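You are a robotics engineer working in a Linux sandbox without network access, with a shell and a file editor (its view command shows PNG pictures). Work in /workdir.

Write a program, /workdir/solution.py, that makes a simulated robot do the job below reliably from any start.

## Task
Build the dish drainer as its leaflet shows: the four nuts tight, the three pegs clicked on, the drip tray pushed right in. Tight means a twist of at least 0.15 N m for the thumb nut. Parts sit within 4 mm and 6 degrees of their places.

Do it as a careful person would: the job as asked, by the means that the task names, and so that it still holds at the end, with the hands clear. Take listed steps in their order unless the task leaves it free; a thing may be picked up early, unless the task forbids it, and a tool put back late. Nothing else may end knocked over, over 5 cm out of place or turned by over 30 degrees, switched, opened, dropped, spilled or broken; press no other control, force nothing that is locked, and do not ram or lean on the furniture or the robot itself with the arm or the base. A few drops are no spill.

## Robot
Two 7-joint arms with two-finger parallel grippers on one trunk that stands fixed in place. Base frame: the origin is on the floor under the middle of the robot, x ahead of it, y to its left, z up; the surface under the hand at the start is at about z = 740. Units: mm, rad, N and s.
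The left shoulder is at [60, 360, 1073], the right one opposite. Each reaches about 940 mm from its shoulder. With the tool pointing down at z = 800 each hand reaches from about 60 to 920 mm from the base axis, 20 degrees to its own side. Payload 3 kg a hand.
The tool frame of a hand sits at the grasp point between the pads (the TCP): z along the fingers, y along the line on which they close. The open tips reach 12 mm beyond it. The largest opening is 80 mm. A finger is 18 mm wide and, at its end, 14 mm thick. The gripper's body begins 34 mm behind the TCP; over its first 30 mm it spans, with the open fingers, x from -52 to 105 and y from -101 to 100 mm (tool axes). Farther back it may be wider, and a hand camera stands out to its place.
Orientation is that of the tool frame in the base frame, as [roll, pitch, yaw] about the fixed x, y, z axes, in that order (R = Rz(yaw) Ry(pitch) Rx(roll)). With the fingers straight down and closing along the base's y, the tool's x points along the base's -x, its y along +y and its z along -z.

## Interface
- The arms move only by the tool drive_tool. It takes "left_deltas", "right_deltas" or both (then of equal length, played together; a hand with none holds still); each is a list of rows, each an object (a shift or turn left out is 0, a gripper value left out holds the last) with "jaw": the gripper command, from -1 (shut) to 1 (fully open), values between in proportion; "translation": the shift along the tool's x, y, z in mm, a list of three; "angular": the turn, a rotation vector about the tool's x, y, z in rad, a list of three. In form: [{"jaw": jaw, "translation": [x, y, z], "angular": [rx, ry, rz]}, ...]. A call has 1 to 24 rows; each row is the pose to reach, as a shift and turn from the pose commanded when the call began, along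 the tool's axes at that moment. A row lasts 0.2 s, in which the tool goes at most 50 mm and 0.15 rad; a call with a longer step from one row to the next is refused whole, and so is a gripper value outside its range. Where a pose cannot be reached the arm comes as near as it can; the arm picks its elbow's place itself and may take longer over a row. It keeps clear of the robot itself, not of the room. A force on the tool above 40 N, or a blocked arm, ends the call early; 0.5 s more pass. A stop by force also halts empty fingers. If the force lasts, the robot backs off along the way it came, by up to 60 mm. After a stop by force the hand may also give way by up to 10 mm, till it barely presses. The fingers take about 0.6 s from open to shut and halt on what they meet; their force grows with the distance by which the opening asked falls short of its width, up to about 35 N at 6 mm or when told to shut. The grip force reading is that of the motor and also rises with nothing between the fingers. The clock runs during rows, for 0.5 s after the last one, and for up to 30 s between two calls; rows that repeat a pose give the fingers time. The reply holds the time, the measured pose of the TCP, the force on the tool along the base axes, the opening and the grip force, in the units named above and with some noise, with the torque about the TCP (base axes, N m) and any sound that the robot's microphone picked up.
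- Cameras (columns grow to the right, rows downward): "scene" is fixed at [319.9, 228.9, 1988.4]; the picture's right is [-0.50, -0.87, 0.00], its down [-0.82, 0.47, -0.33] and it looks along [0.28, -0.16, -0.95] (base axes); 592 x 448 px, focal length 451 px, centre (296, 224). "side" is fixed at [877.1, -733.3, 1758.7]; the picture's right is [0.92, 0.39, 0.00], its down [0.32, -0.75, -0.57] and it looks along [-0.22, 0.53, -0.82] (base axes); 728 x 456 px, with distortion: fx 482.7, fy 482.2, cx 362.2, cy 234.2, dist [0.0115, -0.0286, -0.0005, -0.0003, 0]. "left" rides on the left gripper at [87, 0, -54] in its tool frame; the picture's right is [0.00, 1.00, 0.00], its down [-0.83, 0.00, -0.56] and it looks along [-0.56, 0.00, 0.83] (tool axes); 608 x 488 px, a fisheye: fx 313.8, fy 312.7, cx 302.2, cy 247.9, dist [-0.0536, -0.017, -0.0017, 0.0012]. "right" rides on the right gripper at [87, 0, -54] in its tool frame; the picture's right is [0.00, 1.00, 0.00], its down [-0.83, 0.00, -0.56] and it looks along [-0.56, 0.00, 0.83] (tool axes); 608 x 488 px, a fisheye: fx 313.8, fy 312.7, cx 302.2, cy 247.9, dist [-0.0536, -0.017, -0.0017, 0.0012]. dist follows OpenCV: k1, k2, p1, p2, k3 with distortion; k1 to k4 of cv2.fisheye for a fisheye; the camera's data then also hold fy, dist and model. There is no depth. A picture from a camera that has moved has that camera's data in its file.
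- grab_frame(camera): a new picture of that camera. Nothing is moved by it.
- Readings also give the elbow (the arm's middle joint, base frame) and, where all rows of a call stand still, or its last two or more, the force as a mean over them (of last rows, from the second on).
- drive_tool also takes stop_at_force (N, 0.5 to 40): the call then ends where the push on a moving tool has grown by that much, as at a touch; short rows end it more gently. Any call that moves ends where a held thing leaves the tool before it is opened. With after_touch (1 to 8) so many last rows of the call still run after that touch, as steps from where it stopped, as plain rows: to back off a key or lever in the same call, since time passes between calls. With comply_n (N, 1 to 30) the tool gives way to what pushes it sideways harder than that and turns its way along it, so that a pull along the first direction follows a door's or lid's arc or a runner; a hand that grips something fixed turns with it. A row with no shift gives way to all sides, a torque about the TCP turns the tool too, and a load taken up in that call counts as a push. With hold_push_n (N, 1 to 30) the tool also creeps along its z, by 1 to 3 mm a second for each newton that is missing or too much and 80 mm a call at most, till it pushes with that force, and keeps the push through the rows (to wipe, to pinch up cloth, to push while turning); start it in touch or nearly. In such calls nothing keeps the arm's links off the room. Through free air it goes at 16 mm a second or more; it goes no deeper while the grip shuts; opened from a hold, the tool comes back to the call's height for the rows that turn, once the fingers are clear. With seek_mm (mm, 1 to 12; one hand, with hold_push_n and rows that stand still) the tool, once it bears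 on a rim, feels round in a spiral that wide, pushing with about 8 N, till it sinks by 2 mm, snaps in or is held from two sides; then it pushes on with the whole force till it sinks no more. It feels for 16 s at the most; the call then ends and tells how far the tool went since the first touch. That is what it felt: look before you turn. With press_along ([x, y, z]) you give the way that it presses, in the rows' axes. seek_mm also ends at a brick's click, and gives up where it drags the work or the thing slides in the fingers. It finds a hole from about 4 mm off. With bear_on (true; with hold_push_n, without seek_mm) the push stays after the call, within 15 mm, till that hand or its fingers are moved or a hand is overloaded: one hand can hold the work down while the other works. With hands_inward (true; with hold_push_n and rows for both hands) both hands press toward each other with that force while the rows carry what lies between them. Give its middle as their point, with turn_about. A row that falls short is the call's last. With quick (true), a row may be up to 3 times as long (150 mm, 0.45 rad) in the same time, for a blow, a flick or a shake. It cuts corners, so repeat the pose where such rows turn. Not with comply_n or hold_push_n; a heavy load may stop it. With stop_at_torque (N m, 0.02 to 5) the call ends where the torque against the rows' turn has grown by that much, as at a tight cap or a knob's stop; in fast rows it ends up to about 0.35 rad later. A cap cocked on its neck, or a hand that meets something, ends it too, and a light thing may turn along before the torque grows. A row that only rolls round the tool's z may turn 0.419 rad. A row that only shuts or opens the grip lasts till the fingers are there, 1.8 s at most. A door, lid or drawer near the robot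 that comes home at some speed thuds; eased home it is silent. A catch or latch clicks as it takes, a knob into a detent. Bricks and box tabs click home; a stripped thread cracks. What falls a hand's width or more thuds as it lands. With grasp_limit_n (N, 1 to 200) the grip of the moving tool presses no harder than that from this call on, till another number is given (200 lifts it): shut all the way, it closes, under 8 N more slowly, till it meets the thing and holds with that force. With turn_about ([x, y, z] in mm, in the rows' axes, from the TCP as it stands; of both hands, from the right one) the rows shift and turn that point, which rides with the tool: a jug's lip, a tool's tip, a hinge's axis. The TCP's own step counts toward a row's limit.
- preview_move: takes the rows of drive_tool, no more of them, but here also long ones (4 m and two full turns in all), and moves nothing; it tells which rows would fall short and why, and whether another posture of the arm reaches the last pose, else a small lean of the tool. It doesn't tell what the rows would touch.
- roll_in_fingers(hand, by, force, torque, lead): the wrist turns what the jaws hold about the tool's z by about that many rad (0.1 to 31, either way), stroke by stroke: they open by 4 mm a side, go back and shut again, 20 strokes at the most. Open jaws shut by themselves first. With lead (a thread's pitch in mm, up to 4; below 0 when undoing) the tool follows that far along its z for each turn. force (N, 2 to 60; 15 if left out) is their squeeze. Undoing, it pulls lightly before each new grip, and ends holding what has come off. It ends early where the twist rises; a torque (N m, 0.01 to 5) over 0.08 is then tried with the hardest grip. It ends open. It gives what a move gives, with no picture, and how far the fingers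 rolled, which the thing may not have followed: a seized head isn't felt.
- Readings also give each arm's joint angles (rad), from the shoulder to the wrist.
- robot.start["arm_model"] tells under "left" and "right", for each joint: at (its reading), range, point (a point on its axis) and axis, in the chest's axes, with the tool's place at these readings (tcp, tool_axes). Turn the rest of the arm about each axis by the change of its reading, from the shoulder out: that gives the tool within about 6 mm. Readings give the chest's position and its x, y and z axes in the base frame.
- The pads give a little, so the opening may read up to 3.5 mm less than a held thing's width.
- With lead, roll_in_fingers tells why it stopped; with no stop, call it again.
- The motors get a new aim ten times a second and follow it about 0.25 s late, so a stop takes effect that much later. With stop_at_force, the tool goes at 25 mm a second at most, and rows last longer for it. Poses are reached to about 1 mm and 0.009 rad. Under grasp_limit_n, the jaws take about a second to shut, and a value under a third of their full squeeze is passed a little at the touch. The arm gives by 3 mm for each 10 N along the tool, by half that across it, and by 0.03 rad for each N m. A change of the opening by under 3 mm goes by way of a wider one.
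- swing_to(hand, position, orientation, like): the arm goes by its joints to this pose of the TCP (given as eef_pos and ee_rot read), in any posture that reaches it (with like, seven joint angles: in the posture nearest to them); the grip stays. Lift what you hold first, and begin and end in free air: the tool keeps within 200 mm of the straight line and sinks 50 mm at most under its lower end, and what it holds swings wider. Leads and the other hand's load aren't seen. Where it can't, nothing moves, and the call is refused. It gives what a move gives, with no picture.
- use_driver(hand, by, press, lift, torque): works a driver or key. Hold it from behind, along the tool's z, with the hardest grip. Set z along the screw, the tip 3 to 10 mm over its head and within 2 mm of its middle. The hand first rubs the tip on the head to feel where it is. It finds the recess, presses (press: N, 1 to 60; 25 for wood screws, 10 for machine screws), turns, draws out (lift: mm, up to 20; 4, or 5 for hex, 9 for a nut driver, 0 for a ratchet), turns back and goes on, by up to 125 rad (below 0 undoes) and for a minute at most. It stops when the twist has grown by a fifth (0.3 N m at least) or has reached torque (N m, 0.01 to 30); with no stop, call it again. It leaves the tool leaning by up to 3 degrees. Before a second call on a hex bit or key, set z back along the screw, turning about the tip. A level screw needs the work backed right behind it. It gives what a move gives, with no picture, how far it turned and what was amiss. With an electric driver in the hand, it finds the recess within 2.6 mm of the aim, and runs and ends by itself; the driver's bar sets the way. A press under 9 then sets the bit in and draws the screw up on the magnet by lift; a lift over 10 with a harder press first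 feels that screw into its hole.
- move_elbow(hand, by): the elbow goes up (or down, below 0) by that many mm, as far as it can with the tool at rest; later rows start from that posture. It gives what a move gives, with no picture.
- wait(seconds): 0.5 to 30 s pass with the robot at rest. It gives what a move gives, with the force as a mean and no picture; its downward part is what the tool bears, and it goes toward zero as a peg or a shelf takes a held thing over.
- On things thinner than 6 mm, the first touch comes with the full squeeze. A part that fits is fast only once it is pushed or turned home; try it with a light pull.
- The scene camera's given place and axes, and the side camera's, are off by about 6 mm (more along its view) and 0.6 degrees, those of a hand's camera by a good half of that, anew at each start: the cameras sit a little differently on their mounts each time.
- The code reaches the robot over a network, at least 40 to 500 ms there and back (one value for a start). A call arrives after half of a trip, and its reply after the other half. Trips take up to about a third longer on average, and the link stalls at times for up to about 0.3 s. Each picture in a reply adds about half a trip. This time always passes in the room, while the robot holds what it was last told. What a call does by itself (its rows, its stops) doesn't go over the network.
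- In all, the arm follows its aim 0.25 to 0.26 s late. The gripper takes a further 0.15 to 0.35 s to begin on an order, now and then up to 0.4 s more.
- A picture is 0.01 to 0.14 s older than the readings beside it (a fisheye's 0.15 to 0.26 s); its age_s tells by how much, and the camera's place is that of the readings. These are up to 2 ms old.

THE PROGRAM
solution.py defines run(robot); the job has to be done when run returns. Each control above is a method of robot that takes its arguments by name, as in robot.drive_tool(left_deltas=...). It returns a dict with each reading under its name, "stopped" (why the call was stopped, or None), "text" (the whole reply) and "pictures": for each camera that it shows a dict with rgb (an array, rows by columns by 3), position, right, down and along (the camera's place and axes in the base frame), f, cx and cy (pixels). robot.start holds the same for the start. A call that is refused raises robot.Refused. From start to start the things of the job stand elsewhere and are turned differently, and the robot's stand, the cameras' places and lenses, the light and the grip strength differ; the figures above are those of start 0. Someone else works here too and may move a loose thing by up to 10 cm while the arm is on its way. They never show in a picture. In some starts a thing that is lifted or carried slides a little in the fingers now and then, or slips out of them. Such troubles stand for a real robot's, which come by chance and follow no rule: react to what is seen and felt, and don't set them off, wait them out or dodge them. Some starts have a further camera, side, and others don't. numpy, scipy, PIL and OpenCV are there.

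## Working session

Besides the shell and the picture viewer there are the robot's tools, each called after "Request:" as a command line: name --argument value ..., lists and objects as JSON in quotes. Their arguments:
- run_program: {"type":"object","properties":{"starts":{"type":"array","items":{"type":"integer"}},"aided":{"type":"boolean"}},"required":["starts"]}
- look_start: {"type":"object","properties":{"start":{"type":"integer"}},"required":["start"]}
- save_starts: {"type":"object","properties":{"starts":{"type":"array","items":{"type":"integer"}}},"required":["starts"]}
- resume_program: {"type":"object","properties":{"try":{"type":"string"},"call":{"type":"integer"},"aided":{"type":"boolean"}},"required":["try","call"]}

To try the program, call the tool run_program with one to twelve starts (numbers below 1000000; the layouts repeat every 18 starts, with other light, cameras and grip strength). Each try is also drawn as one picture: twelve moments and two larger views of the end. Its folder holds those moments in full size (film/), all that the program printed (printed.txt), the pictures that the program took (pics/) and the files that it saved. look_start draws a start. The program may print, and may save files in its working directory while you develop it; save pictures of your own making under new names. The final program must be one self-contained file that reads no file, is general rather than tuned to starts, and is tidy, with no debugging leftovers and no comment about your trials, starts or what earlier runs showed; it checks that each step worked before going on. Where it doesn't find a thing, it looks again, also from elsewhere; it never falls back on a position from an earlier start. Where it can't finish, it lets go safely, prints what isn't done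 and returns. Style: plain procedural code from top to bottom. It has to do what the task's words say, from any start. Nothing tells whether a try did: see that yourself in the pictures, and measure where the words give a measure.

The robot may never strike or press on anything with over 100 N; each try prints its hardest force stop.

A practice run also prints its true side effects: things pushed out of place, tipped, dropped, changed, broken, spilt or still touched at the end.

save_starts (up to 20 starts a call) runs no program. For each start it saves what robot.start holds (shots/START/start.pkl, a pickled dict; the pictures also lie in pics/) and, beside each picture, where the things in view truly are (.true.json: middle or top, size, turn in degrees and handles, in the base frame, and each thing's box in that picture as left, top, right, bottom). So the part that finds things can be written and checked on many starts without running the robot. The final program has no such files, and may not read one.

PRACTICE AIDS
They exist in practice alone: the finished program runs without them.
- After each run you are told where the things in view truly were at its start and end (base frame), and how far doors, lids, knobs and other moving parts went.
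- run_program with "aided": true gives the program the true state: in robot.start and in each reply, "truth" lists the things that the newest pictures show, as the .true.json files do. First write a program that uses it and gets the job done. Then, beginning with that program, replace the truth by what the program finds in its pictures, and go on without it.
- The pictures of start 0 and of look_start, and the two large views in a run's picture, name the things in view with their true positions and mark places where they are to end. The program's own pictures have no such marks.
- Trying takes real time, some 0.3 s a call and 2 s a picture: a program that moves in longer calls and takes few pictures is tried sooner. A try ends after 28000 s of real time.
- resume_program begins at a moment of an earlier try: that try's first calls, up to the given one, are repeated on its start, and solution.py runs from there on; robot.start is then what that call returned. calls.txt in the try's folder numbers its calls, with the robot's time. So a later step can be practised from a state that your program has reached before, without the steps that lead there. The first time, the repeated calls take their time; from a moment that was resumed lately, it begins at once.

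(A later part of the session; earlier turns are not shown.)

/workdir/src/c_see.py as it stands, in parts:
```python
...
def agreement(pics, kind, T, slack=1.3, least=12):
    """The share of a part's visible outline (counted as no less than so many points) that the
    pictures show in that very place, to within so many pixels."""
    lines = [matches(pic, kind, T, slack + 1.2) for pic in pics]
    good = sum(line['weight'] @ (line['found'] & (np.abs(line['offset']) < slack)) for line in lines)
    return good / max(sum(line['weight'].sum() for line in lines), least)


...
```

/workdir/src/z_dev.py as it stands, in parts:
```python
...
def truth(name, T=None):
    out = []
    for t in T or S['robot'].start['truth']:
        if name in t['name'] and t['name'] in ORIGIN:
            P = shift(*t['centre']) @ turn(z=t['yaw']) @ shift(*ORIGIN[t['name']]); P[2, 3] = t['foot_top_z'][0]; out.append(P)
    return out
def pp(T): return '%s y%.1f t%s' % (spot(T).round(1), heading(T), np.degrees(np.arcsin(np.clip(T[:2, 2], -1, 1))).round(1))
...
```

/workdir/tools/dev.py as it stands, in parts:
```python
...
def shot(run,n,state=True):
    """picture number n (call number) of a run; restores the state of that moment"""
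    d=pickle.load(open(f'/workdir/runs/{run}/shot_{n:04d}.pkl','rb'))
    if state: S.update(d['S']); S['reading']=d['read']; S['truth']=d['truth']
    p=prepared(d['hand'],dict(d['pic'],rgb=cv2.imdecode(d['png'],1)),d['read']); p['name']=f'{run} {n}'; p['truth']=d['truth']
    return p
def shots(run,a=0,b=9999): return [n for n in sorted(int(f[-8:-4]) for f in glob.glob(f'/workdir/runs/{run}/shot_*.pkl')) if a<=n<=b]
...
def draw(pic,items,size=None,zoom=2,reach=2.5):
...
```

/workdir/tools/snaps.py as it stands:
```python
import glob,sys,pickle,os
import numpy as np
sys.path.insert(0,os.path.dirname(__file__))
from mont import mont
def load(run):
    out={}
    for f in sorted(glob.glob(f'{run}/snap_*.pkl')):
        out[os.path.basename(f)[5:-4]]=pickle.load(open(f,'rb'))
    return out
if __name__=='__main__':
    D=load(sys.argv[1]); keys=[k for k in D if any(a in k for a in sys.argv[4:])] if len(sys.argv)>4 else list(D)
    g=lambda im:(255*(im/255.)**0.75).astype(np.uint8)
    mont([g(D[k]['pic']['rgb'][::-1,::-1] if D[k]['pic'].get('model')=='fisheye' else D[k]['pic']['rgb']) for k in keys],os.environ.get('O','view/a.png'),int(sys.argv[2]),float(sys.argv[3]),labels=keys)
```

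```bash
cd /workdir; cut -c1-200 runs/023_start1/printed.txt | head -70; echo ------; cut -c1-200 runs/023_start3/printed.txt | head -100
```

```text
   0.0 #0  == survey
  73.9 #35  calibrated [550.7   4.2 739.2] y-12.9 t[0. 0.] {'right': array([-0.9,  2. , -1.7,  0.4,  2.7,  3.9]), 'left': array([-0.6, -2.1, -4.4, -7.4,  0.5, -3.4])}
  73.9 #35  found basket ['[706.9 413.6 746.9] y-88.9 t[ 0.1 -0.1]']
  73.9 #35  found tray ['[450.5 367.1 748.8] y-174.8 t[-0.3  0.8]']
  73.9 #35  found cup ['[ 614.6 -282.   747.7] y130.4 t[-0.1 -0.3]']
 102.3 #41  found post ['[ 688.7 -334.8  747.2] y-0.5 t[0.1 0.1]', '[ 768.5 -335.7  747. ] y-2.2 t[-0.1  0.4]', '[869.1 264.2 749. ] y99.6 t[-4.1 85.9]', '[ 688.7 -244.3  747.2] y0.7 t[-0.   0.2]']
 102.3 #41  found peg ['[ 505.4 -244.3  747.2] y0.0 t[0. 0.]', '[ 496.3 -362.5  747.2] y0.0 t[0. 0.]', '[ 515.3 -303.6  747.2] y0.0 t[0. 0.]']
 130.9 #47  found nut ['[ 398.6 -261.2  747.2] y0.0 t[0. 0.]', '[ 440.4 -388.4  747.2] y0.0 t[0. 0.]', '[ 330.4 -299.3  739.2] y0.0 t[0. 0.]', '[ 531.  -518.5  739.2] y0.0 t[0. 0.]']
 130.9 #47  == place_frame
 130.9 #47  site [570.   14.  739.2] y-81.0 t[0. 0.] []
 169.2 #52  located frame [550.9   3.8 739.7] y-12.8 t[-0.2  0.1] 0.97 ERR [-0.5  0.5 -0.2] y0 tilt 0
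 182.5 #60  closed right frame cost 0.2 pitch 12 w 4.1 path 0
 186.3 #62  regard [ -0.5 -18.3 -25. ] y-0.1 t[-0.2 18.6] 0.96 ERR [-0.8  0.5  0. ] y0 tilt 19
 211.7 #71  located frame [571.4  13.6 739.6] y-80.9 t[0.2 0. ] 0.99 ERR [-0.   0.4 -0.5] y0 tilt 0
 211.7 #71  == fit_tray
 225.1 #76  located tray [450.7 366.6 748.3] y-174.7 t[-0.6 -0.1] 0.90 ERR [-0.9  0.5  0.3] y0 tilt 0
 237.6 #82  closed left tray cost 1.0 pitch 0 w 2.6 path 0
 240.4 #84  regard [ 3.  -0.9 -3. ] y-0.2 t[-2.8  0.7] 0.77 ERR [-2.9  0.4 -1.8] y-0 tilt 1
 250.6 #88  regard same 0.26 ERR [ 0.3 -3.4 -0.6] y0 tilt 2
 250.6 #88  drainer NOT SEEN 1
 250.6 #88  LOCATE DRAINER
 261.6 #92  drainer NOT SEEN 2
 261.6 #92  FIND AGAIN frame
 383.4 #132  ! drive_tool  ['heard: thud'] [ 469.7  399.7 1006.3] [-0.1 -0.5  0.4]
Setback: a frame is nowhere to be seen.
 483.9 #161  RECOVER
 495.9 #164    lowered [-2.2  0.9 16. ] y-0.0 t[ 0.2 -0.2] [-0.5  0.4  1.5] True
 506.3 #170  FIND AGAIN tray
 522.2 #177  found tray ['[451.5 514.9 748.2] y-0.4 t[-0.3  0.4]']
 532.3 #181  located tray [451.6 515.5 747.6] y-0.5 t[-0.1  0.5] 0.95 ERR [-0.5  1.6 -0.3] y-0 tilt 0
 547.1 #189  closed left tray cost 0.9 pitch 0 w 2.6 path 0
 549.9 #191  regard [ 1.8  0.4 -3.3] y-0.1 t[0.5 0.5] 0.93 ERR [ 1.3  0.7 -2. ] y-0 tilt 1
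 559.3 #195  regard same 0.23 ERR [ 0.6 -1.2 -1.4] y0 tilt 1
 559.3 #195  drainer NOT SEEN 1
 559.3 #195  LOCATE DRAINER
 570.8 #199  drainer [-0.1 -0.   0. ] y-0.1 t[0. 0.] 2
 581.0 #203  regard [ 3.8 -0.5  0.3] y0.3 t[-1.6  0. ] 0.55 ERR [ 0.3 -5.  -1.6] y0 tilt 1
 581.0 #203  drainer NOT SEEN 1
 582.6 #205  regard [ 0.3 -0.   0.3] y-0.0 t[-0.3  0. ] 0.56 ERR [ 0.3 -4.7 -0.5] y0 tilt 1
 582.6 #205  drainer NOT SEEN 1
Setback: the tray does not go in between the legs.
 590.5 #208  RECOVER
 604.0 #212    lowered [-0.   0.7 -1.7] y0.0 t[-0.1 -0.2] [-0.36  0.1   3.27] True
 616.5 #218  located tray [446.1 517.3 747. ] y-0.8 t[0.  0.7] 0.92 ERR [-0.1  1.4 -0.8] y0 tilt 0
 626.3 #223  closed left tray cost 1.0 pitch 0 w 2.9 path 0
 629.1 #225  regard [ 1.6  0.5 -2.7] y-0.1 t[0.5 0.5] 0.95 ERR [ 1.2  0.8 -1.8] y0 tilt 2
 637.5 #228  regard same 0.31 ERR [ 0.3 -1.3 -0.9] y0 tilt 1
 637.5 #228  drainer NOT SEEN 1
 637.5 #228  LOCATE DRAINER
 648.7 #232  drainer NOT SEEN 2
 648.7 #232  FIND AGAIN frame
 775.8 #275  ! drive_tool  ['heard: thud'] [ 469.3  400.  1005. ] [-0.1 -0.2 -0.3]
 810.9 #287  found frame ['[574.5  15.2 739.1] y-82.3 t[ 0.1 -0.1]']
 826.6 #292  drainer [0.3 0.4 0. ] y-0.0 t[0. 0.] 2
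 836.5 #295  regard same 0.04 ERR [ -94.1 -510.4    7.3] y-82 tilt 0
 836.5 #295  drainer NOT SEEN 1
 858.2 #304  drainer [-0.1 -0.1  0. ] y0.0 t[0. 0.] 2
 858.2 #304  on seat tray NOT SEEN ERR [ -14.  -499.2   -8.8] y-82 tilt 0
 882.2 #311  pushed None left [0. 1. 0.] y0.0 t[0. 0.]
 891.8 #315  drainer [-0.1  0.   0. ] y-0.0 t[0. 0.] 2
 891.8 #315  on seat tray NOT SEEN ERR [ 106.  -482.8   -8.8] y-82 tilt 0
 910.1 #322  pushed None left [0. 1. 0.] y0.0 t[0. 0.]
 919.8 #326  drainer [-0.   0.1  0. ] y0.0 t[0. 0.] 2
 919.8 #326  on seat tray NOT SEEN ERR [ 106.  -482.8   -8.8] y-82 tilt 0
 937.6 #332  pushed None left [-0.  1.  0.] y0.0 t[0. 0.]
Setback: the tray does not go right in.
 937.6 #332  RECOVER
 950.5 #338  drainer [ 0.  -0.2  0. ] y0.0 t[0. 0.] 2
 950.5 #338  on seat tray NOT SEEN ERR [ 105.8 -482.8   -8.8] y-82 tilt 0
 967.6 #344  pushed None left [-0.  1.  0.] y-0.0 t[0. 0.]
------
   0.0 #0  == survey
  75.3 #35  calibrated [552.9 -47.2 739.3] y26.4 t[0. 0.] {'right': array([ 1.3,  0.3, -1.1, -3.6, -2.7,  0.4]), 'left': array([ 0.3, -1. ,  6.6,  0.9,  0.8, -5. ])}
  75.3 #35  found basket ['[703.1 398.2 747.8] y-85.1 t[ 0.1 -0. ]']
  75.3 #35  found tray ['[470.1 378.9 749.5] y-85.1 t[-0.2  0.2]']
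  75.3 #35  found cup ['[ 670.2 -465.3  746.9] y-2.6 t[-0.3  1.1]']
 124.5 #45  found post ['[ 769.6 -384.9  747.3] y-0.1 t[-0.1 -0. ]', '[ 689.6 -386.3  747.3] y-0.9 t[-0.1  0.6]', '[ 689.9 -293.7  747.3] y-1.4 t[ 0.  -0.3]', '[ 769.7 -295.   747.3] y90.3 t[-0.1  0.1
 124.5 #45  found peg ['[ 489.5 -359.9  747.3] y0.0 t[0. 0.]', '[ 504.3 -252.9  747.3] y0.0 t[0. 0.]', '[ 513.6 -421.9  747.3] y0.0 t[0. 0.]']
 124.5 #45  found nut ['[ 389.5 -328.5  747.3] y0.0 t[0. 0.]', '[ 377.5 -275.2  747.3] y0.0 t[0. 0.]', '[ 393.6 -397.6  747.3] y0.0 t[0. 0.]', '[ 317.5 -304.6  739.3] y0.0 t[0. 0.]']
 124.5 #45  == place_frame
 124.5 #45  site [570.    0.  739.3] y-72.0 t[0. 0.] []
 159.6 #49  located frame [552.7 -47.3 739.3] y26.4 t[0.1 0.1] 0.94 ERR [ 0.2  0.4 -0.8] y0 tilt 0
 172.0 #56  closed right frame cost 0.3 pitch 12 w 3.8 path 0
 175.6 #58  regard [ 0.2  3.8 -7.4] y-0.0 t[-0.3 -5.5] 0.97 ERR [ 1.1 -0.2 -0. ] y0 tilt 5
 201.4 #67  located frame [569.5   0.3 739.5] y-71.9 t[ 0.1 -0.1] 0.96 ERR [ 0.4  0.1 -0.6] y0 tilt 0
 201.4 #67  == fit_tray
 214.8 #73  located tray [470.  378.5 748.7] y-85.1 t[-0.3 -0.1] 0.90 ERR [0.  0.1 0.6] y-0 tilt 0
 228.5 #79  closed left tray cost 0.3 pitch 0 w 2.6 path 0
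 231.3 #81  regard [-0.5  1.5 -3.2] y-0.2 t[1.8 0.4] 0.94 ERR [1.8 0.3 0.8] y-0 tilt 1
 240.1 #84  regard [-0.3  0.7 -1. ] y0.1 t[0.4 0.2] 0.95 ERR [ 1.5  1.1 -0.3] y0 tilt 0
 240.1 #84  drainer NOT SEEN 1
 240.1 #84  LOCATE DRAINER
 253.2 #89  drainer [-0.2  0.3 -0. ] y-0.1 t[0. 0.] 2
 260.7 #92  regard [ 0.3 -0.2  0. ] y-0.1 t[ 0.  -0.1] 0.96 ERR [ 1.8  1.  -0.4] y-0 tilt 1
 260.7 #92  drainer NOT SEEN 1
 282.9 #103  drainer [1.2 1.1 0. ] y0.0 t[0. 0.] 2
 282.9 #103  on seat tray [  -1.4 -132.3    0. ] y0.2 t[0. 0.] ERR [ 0.7  0.2 -0.7] y0 tilt 0
 299.3 #108  pushed False left [  0.  -55.8   0. ] y0.0 t[0. 0.]
 308.2 #112  drainer [-0.3 -1.1  0. ] y0.2 t[0. 0.] 2
 308.2 #112  on seat tray [ -0.7 -49.8   0. ] y-0.1 t[0. 0.] ERR [ 0.3  0.9 -0.7] y0 tilt 0
 326.5 #118  pushed True left [0.  0.5 0. ] y-0.0 t[0. 0.]
 326.5 #118  == mount cup
 343.7 #124  located cup [ 669.5 -464.5  746.7] y-2.8 t[-0.1  0.6] 0.89 ERR [ 0.4  0.1 -1.3] y0 tilt 0
 359.0 #129  closed right cup cost 2.2 pitch 0 w 56.2 path 0
 363.1 #131  regard [-0.2  0.5 -0.1] y0.3 t[ 0.3 -1. ] 0.86 ERR [ 0.6 -0.6 -1.6] y0 tilt 0
 369.0 #133  regard [0.6 0.4 0.4] y-0.0 t[-1.  -0.4] 0.88 ERR [ 0.4  0.1 -1.1] y-0 tilt 0
 369.0 #133  drainer [-0.1  0.1  0. ] y-0.1 t[0. 0.] 1
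 379.0 #137  lowered [ 0.1 -0.5  1. ] y-0.1 t[ 0.1 -0.1] [-0.5  0.3 -0.3] True
 389.8 #143  drainer [-0.4 -0.4  0. ] y0.0 t[0. 0.] 2
 389.8 #143  on seat cup [1.3 0.9 0.5] y179.5 t[0. 0.] ERR [ 0.6  0.4 -0.6] y1 tilt 0
 389.8 #143  == mount post
 399.2 #147  located post [ 690.  -384.6  747.3] y-0.2 t[-0.2 -0.1] 0.71 ERR [ 0.6  0.3 -0.2] y-0 tilt 0
 414.4 #155  closed right post cost 1.3 pitch 0 w 11.5 path 3
 418.1 #157  regard same 0.68 ERR [-0.2  0.1 -0.5] y-0 tilt 0
 421.9 #159  regard same 0.88 ERR [ 0.2  0.  -0.2] y0 tilt 0
 421.9 #159  drainer [0.1 0.  0. ] y-0.0 t[0. 0.] 1
 433.3 #165  lowered [0.2 0.2 0.4] y0.0 t[0. 0.] [ 0.4  1.5 -0.2] True
 443.8 #171  drainer [ 0.4  0.2 -0. ] y-0.0 t[0. 0.] 2
 443.8 #171  on seat post [ 0.2 -0.   0.1] y-178.8 t[0. 0.] ERR [ 0.5  0.1 -0. ] y1 tilt 0
 443.8 #171  == mount post
 453.9 #175  FIND AGAIN post
 569.1 #219  found post ['[881.5 426.8 753.3] y-76.4 t[ -0.6 -89.1]']
 585.3 #223  FIND AGAIN post
 609.1 #235  found post ['[879.5 288.6 753.8] y-81.6 t[ -0.3 -89.3]']
 619.5 #239  located post [880.4 121.8 750. ] y92.4 t[ 0.6 89.3] 0.60 ERR [ 349.3  365.3 -102.5] y-16 tilt 0
 633.3 #244  located post [ 769.2 -384.5  747.3] y0.2 t[ 0.1 -0. ] 0.63 ERR [ 0.4  0.4 -0.2] y0 tilt 0
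 643.1 #249  closed right post cost 0.7 pitch 0 w 11.7 path 1
 646.7 #251  regard same 0.61 ERR [-0.1  0.7 -0.9] y1 tilt 0
 651.1 #253  regard [-87.5  -0.5  21.7] y-4.9 t[40.5  0.1] 0.74 ERR [ 0.4 -0.6 -8.4] y-5 tilt 35
 651.1 #253  drainer [-0.4  0.1  0. ] y0.0 t[0. 0.] 1
 655.9 #255  regard same 0.68 ERR [-1.7  5.  -7.2] y-5 tilt 5
 655.9 #255  drainer [-1.  -0.4  0. ] y0.1 t[0. 0.] 1
 665.0 #261  lowered [ 0.3 -0.  35.2] y-0.2 t[ 0.2 -0. ] [ 0.2 -0.7  0.2] True
 681.8 #262  ! drive_tool stopped in row 2 (right hand): it sank and bears again, or is held from two sides; the commanded pose is now the measured one ['the right tool went since the first touch: [-2
 681.8 #263  regard same 0.51 ERR [-2.4  6.6 -7.7] y-5 tilt 3
 686.2 #266  regard [ 5.8 -0.3 -5. ] y-2.8 t[-4.5 -0.3] 0.75 ERR [ -2.    4.9 -12.5] y-8 tilt 4
 686.2 #266  drainer [-0.4 -0.   0. ] y-0.0 t[0. 0.] 1
 688.5 #268  regard same 0.74 ERR [ -1.3   4.4 -13.3] y-8 tilt 0
 688.5 #268  drainer [0.3 0.  0. ] y-0.0 t[0. 0.] 1
 698.1 #274  lowered [ 0.4 -0.7 30. ] y0.0 t[-0.   0.1] [0.4 0.1 0. ] True
 698.1 #275  regard [-5.1  0.7 13.9] y14.7 t[3.3 0.2] 0.85 ERR [-2.1  4.2  1.5] y7 tilt 0
 702.0 #278  regard same 0.63 ERR [-0.7  4.   1.5] y7 tilt 3
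 702.0 #278  drainer [-0.1  0.1  0. ] y0.0 t[0. 0.] 1
 710.8 #284  lowered [-0.9  0.1 40.3] y0.0 t[ 0.2 -0.2] [-0.1  0.1  0.3] True
 728.0 #285  ! drive_tool  ['the right tool went since the first touch: [-0.3, -0.2, -2.6]'] [ 695.4 -113.5  945.6] [-0.21 -0.29  4.35]
 728.0 #286  regard [ 6.6 -0.2  0.6] y2.0 t[-2.1  0. ] 0.74 ERR [-2.1  7.9  0.9] y8 tilt 3
Setback: the post does not go into its place.
 729.9 #287  RECOVER
 745.3 #294    lowered [ 0.7  0.6 -1.4] y0.0 t[0.  0.1] [-0.3  0.6 -0.3] True
 760.3 #301  FIND AGAIN post
 784.3 #311  found post ['[879.3  98.6 749.9] y94.7 t[ 0.8 89.1]']
 795.7 #315  located post [877.7  99.1 751.3] y81.3 t[ 2.6 87. ] 0.59 ERR [ 349.6  342.5 -103.8] y-27 tilt 0
 811.0 #321  FIND AGAIN post
 823.3 #327  found post ['[ 714.7 -327.7  747.3] y-5.3 t[-0.   0.2]']
 833.9 #331  located post [ 714.5 -327.1  747.3] y-4.9 t[ 0.  -0.1] 0.70 ERR [ 0.5 -0.2 -0.2] y0 tilt 0
 848.7 #337  closed right post cost 0.1 pitch 0 w 11.6 path 1
 852.4 #339  regard same 0.86 ERR [-0.2 -0.4 -0.7] y0 tilt 0
 856.6 #341  regard same 0.55 ERR [ 0.4  0.4 -1.3] y-0 tilt 0
 856.6 #341  drainer [0.8 0.1 0. ] y-0.1 t[0. 0.] 1
 868.6 #347  lowered [-0.3 -0.2  0.2] y0.0 t[-0.1  0.1] [ 0.9 -0.2  0. ] True
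 879.5 #353  drainer [ 0.1  0.1 -0. ] y0.1 t[0. 0.] 2
 879.5 #353  on seat post [ 0.2  0.  -0.8] y177.0 t[0. 0.] ERR [ 0.1 -0.4 -2. ] y-3 tilt 0
 879.5 #353  == mount post
 892.8 #359  FIND AGAIN post
 905.8 #365  found post ['[875.6 100.4 744.2] y44.0 t[ 0.9 89. ]']
 915.2 #369  FIND AGAIN post
 940.2 #379  found post ['[879.  133.3 750.8] y95.0 t[ 1.5 88.4]']
 951.2 #383  located post [872.3 138.3 759.1] y92.0 t[ 3.2 86. ] 0.64 ERR [183.  327.6 -98.4] y-16 tilt 0
 965.5 #388  FIND AGAIN post
 978.9 #394  found post ['[ 793.6 -335.3  747.3] y-0.3 t[-0.1  0.1]']
 990.5 #398  located post [ 793.4 -334.7  747.3] y-4.0 t[ 0.1 -0.1] 0.69 ERR [ 0.6  0.2 -0.2] y1 tilt 0
```

```bash
cd /workdir; cat tools/mont.py; cat > /tmp/v1.py <<'E'
import sys; sys.path.insert(0,'/workdir/tools')
from dev import *
ims=[]
for run,ns in (('023_start3',(173,175,242,244)),('023_start12',(157,159))):
    print(shots(run,min(ns)-3,max(ns)+3))
    for n in ns:
        n=max(shots(run,0,n))
        p=shot(run,n)
        Ts=truth('square post',p['truth'])
        Ts=[T for T in Ts if T[2,3]<760]
        for T in Ts: print(run,n,pp(T),round(agreement([p],'post',T),2))
        ims.append(draw(p,[('post',T) for T in Ts],size=620,zoom=2))
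im=np.vstack([np.hstack(ims[:3]),np.hstack(ims[3:])])
cv2.imwrite('view/a.png',im[...,::-1])
E
python3 /tmp/v1.py; sed -n '/#249 /,/#256 /p' runs/023_start3/calls.log | cut -c1-330
```

```text
import sys
from PIL import Image, ImageDraw
def mont(files,out,cols=3,scale=1.0,crop=None,labels=None):
    ims=[Image.open(f).convert('RGB') if isinstance(f,str) else Image.fromarray(f) for f in files]
    if crop: ims=[i.crop(crop) for i in ims]
    ims=[i.resize((int(i.width*scale),int(i.height*scale)),Image.LANCZOS) for i in ims]
    w=max(i.width for i in ims);h=max(i.height for i in ims)
    rows=(len(ims)+cols-1)//cols
    M=Image.new('RGB',(w*cols,h*rows))
    for k,i in enumerate(ims):
        M.paste(i,((k%cols)*w,(k//cols)*h))
        l=labels[k] if labels else (files[k][-32:] if isinstance(files[k],str) else str(k))
        ImageDraw.Draw(M).text(((k%cols)*w+3,(k//cols)*h+3),l,fill=(255,255,0))
    M.save(out)
if __name__=='__main__':
    mont(sys.argv[4:],sys.argv[1],int(sys.argv[2]),float(sys.argv[3]))
[171, 173, 175, 177, 179, 181, 183, 185, 187, 189, 191, 193, 195, 197, 199, 201, 203, 205, 209, 211, 213, 215, 217, 219, 221, 223, 225, 228, 230, 232, 235, 237, 239, 242, 244, 246]
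023_start3 173 [ 689. -295.  748.] y-90.0 t[0. 0.] 0.55
023_start3 173 [ 769. -295.  748.] y-90.0 t[0. 0.] 0.45
023_start3 173 [ 769. -385.  748.] y-90.0 t[0. 0.] 0.72
023_start3 175 [ 689. -295.  748.] y-90.0 t[0. 0.] 0.49
023_start3 175 [ 769. -295.  748.] y-90.0 t[0. 0.] 0.47
023_start3 175 [ 769. -385.  748.] y-90.0 t[0. 0.] 0.48
023_start3 242 [ 689. -295.  748.] y-90.0 t[0. 0.] 0.63
023_start3 242 [ 769. -295.  748.] y-90.0 t[0. 0.] 0.39
023_start3 242 [ 769. -385.  748.] y-90.0 t[0. 0.] 0.71
023_start3 244 [ 689. -295.  748.] y-90.0 t[0. 0.] 0.59
023_start3 244 [ 769. -295.  748.] y-90.0 t[0. 0.] 0.53
023_start3 244 [ 769. -385.  748.] y-90.0 t[0. 0.] 0.55
[155, 157, 159, 161]
023_start12 157 [ 641. -340.  748.] y-90.0 t[0. 0.] 0.65
023_start12 157 [ 721. -340.  748.] y-90.0 t[0. 0.] 0.77
023_start12 157 [ 720. -430.  748.] y-90.0 t[0. 0.] 0.68
023_start12 159 [ 641. -340.  748.] y-90.0 t[0. 0.] 0.47
023_start12 159 [ 721. -340.  748.] y-90.0 t[0. 0.] 0.63
023_start12 159 [ 720. -430.  748.] y-90.0 t[0. 0.] 0.73
 643.1 #249 drive grip<close_on<take<fetch<mount drive_tool r 3 [0. 0. 0.] {'grasp_limit_n': 200}  [ 769.4 -385.1  887.8] F [ 0.03 -0.28 -0.05] M [0.02, -0.02, -0.01] w 11.7 q [-0.07  0.7   0.04  1.52 -0.04  0.92 -1.6 ] e [ 329. -376. 1262.]
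 646.7 #250 drive move<take<fetch<mount drive_tool r 10 [ -0.    0.1 -67. ] {'stop_at_force': 20}  [ 769.  -384.8  955.1] F [ 0.5  0.3 -0.8] M [0.01, -0.01, 0.0] w 11.7 q [-0.08  0.61  0.05  1.49 -0.04  1.04 -1.6 ] e [ 309. -374. 1285.]
 651.1 #252 drive travel<hover<mount<<module> drive_tool r 14 [-277.    73.6  -17.3] {}  [ 694.1 -108.5  972. ] F [-0.5  0.2 -1.1] M [-0.02, 0.04, 0.01] w 11.7 q [ 0.18  0.51  0.23  1.62 -0.13  1.02 -1.43] e [ 280. -301. 1312.]
 655.9 #254 drive move<hover<mount drive_tool r 19 [10.  -0.9 -6.4] {}  [ 698.4 -116.9  978.2] F [-0.03 -0.02 -0.51] M [-0.01, 0.0, 0.01] w 11.7 q [-0.15  0.64  0.45  1.52  0.47  1.2  -1.95] e [ 310. -360. 1283.]
 658.3 #256 drive move<lower<sink<mount drive_tool r 7 [ 9.5  0.1 12.9] {'stop_at_force': 5}  [ 697.4 -116.7  962.2] F [-0.3  0.1 -1.3] M [0.06, 0.01, -0.05] w 11.7 q [-0.15  0.66  0.44  1.54  0.46  1.17 -1.96] e [ 313. -360. 1279.]
```

View /workdir/view/a.png

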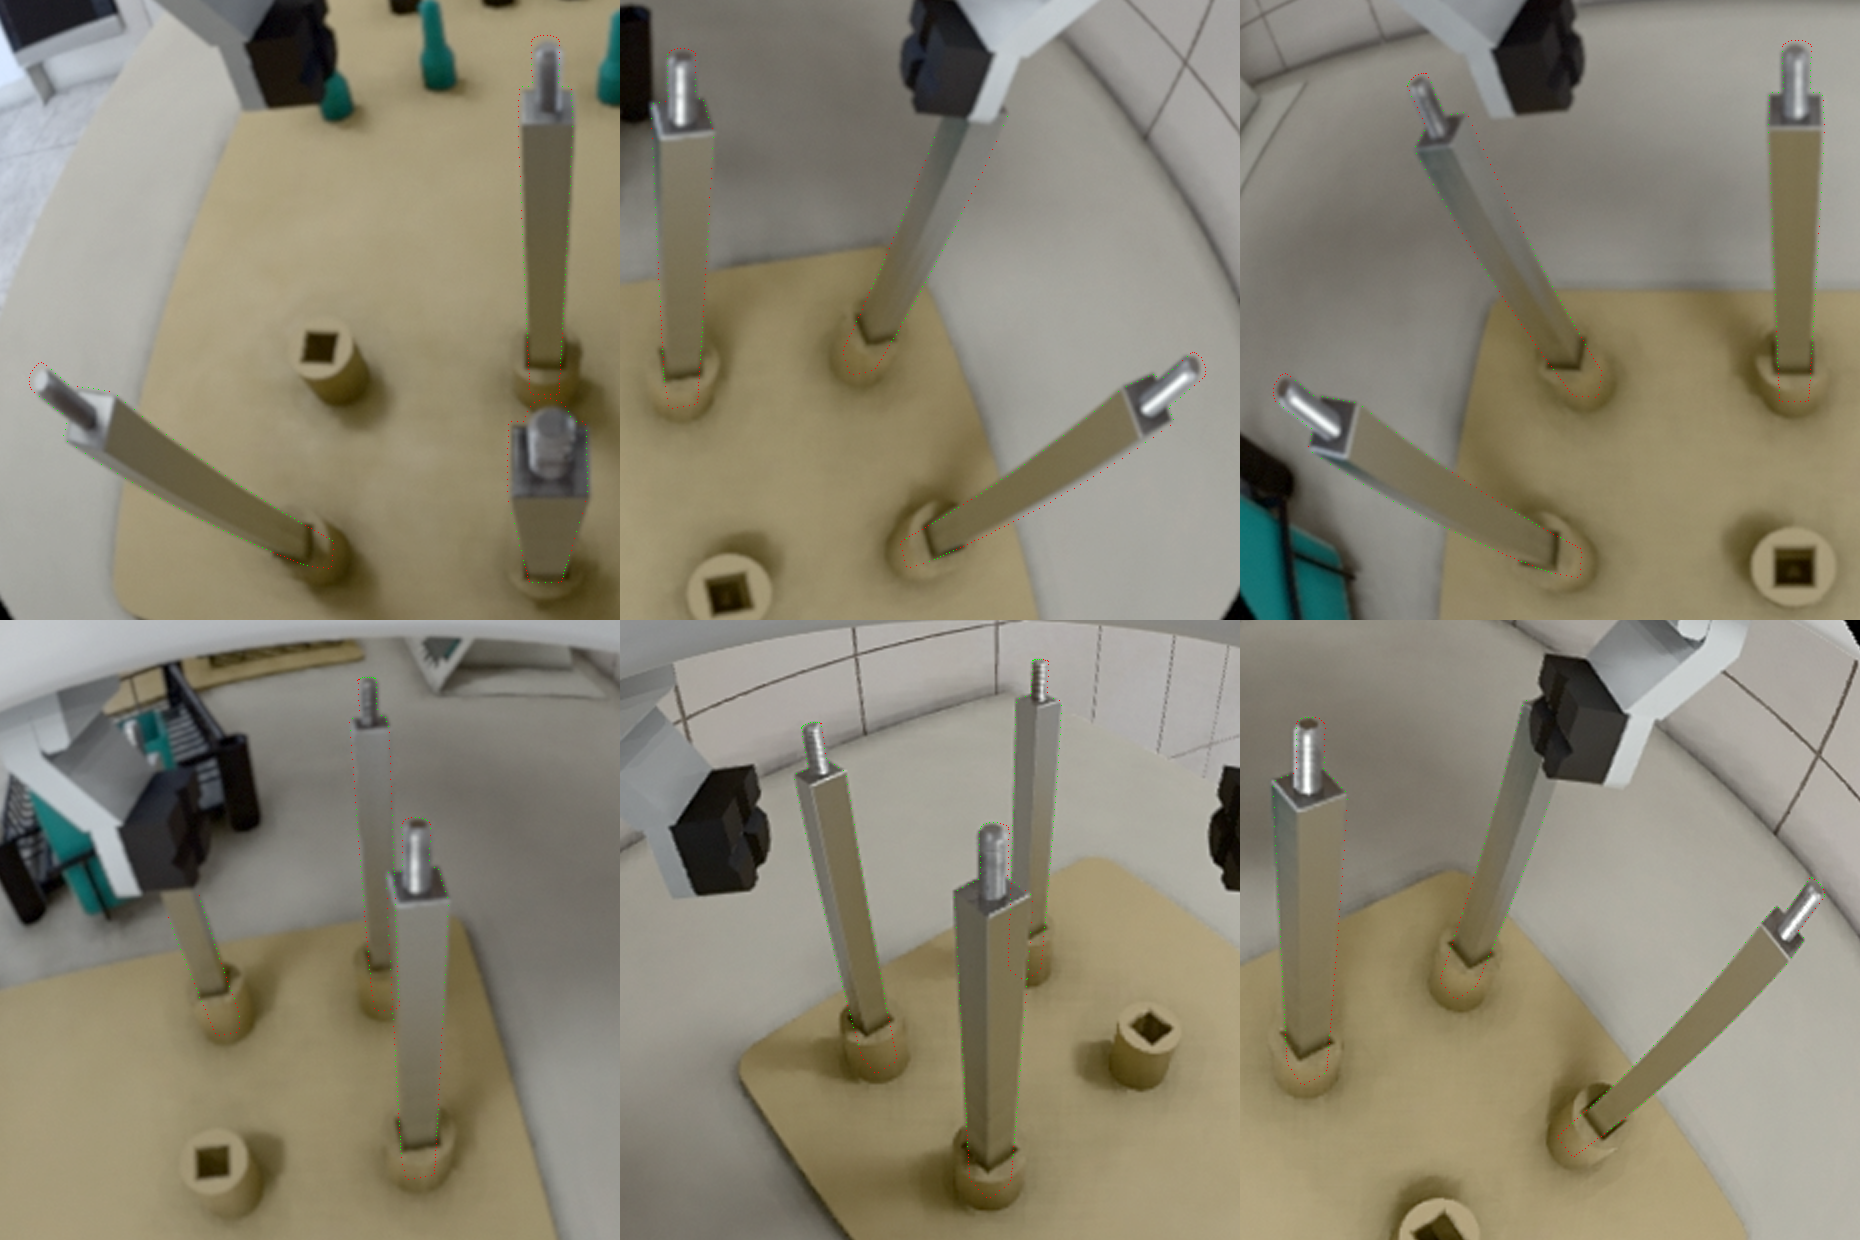

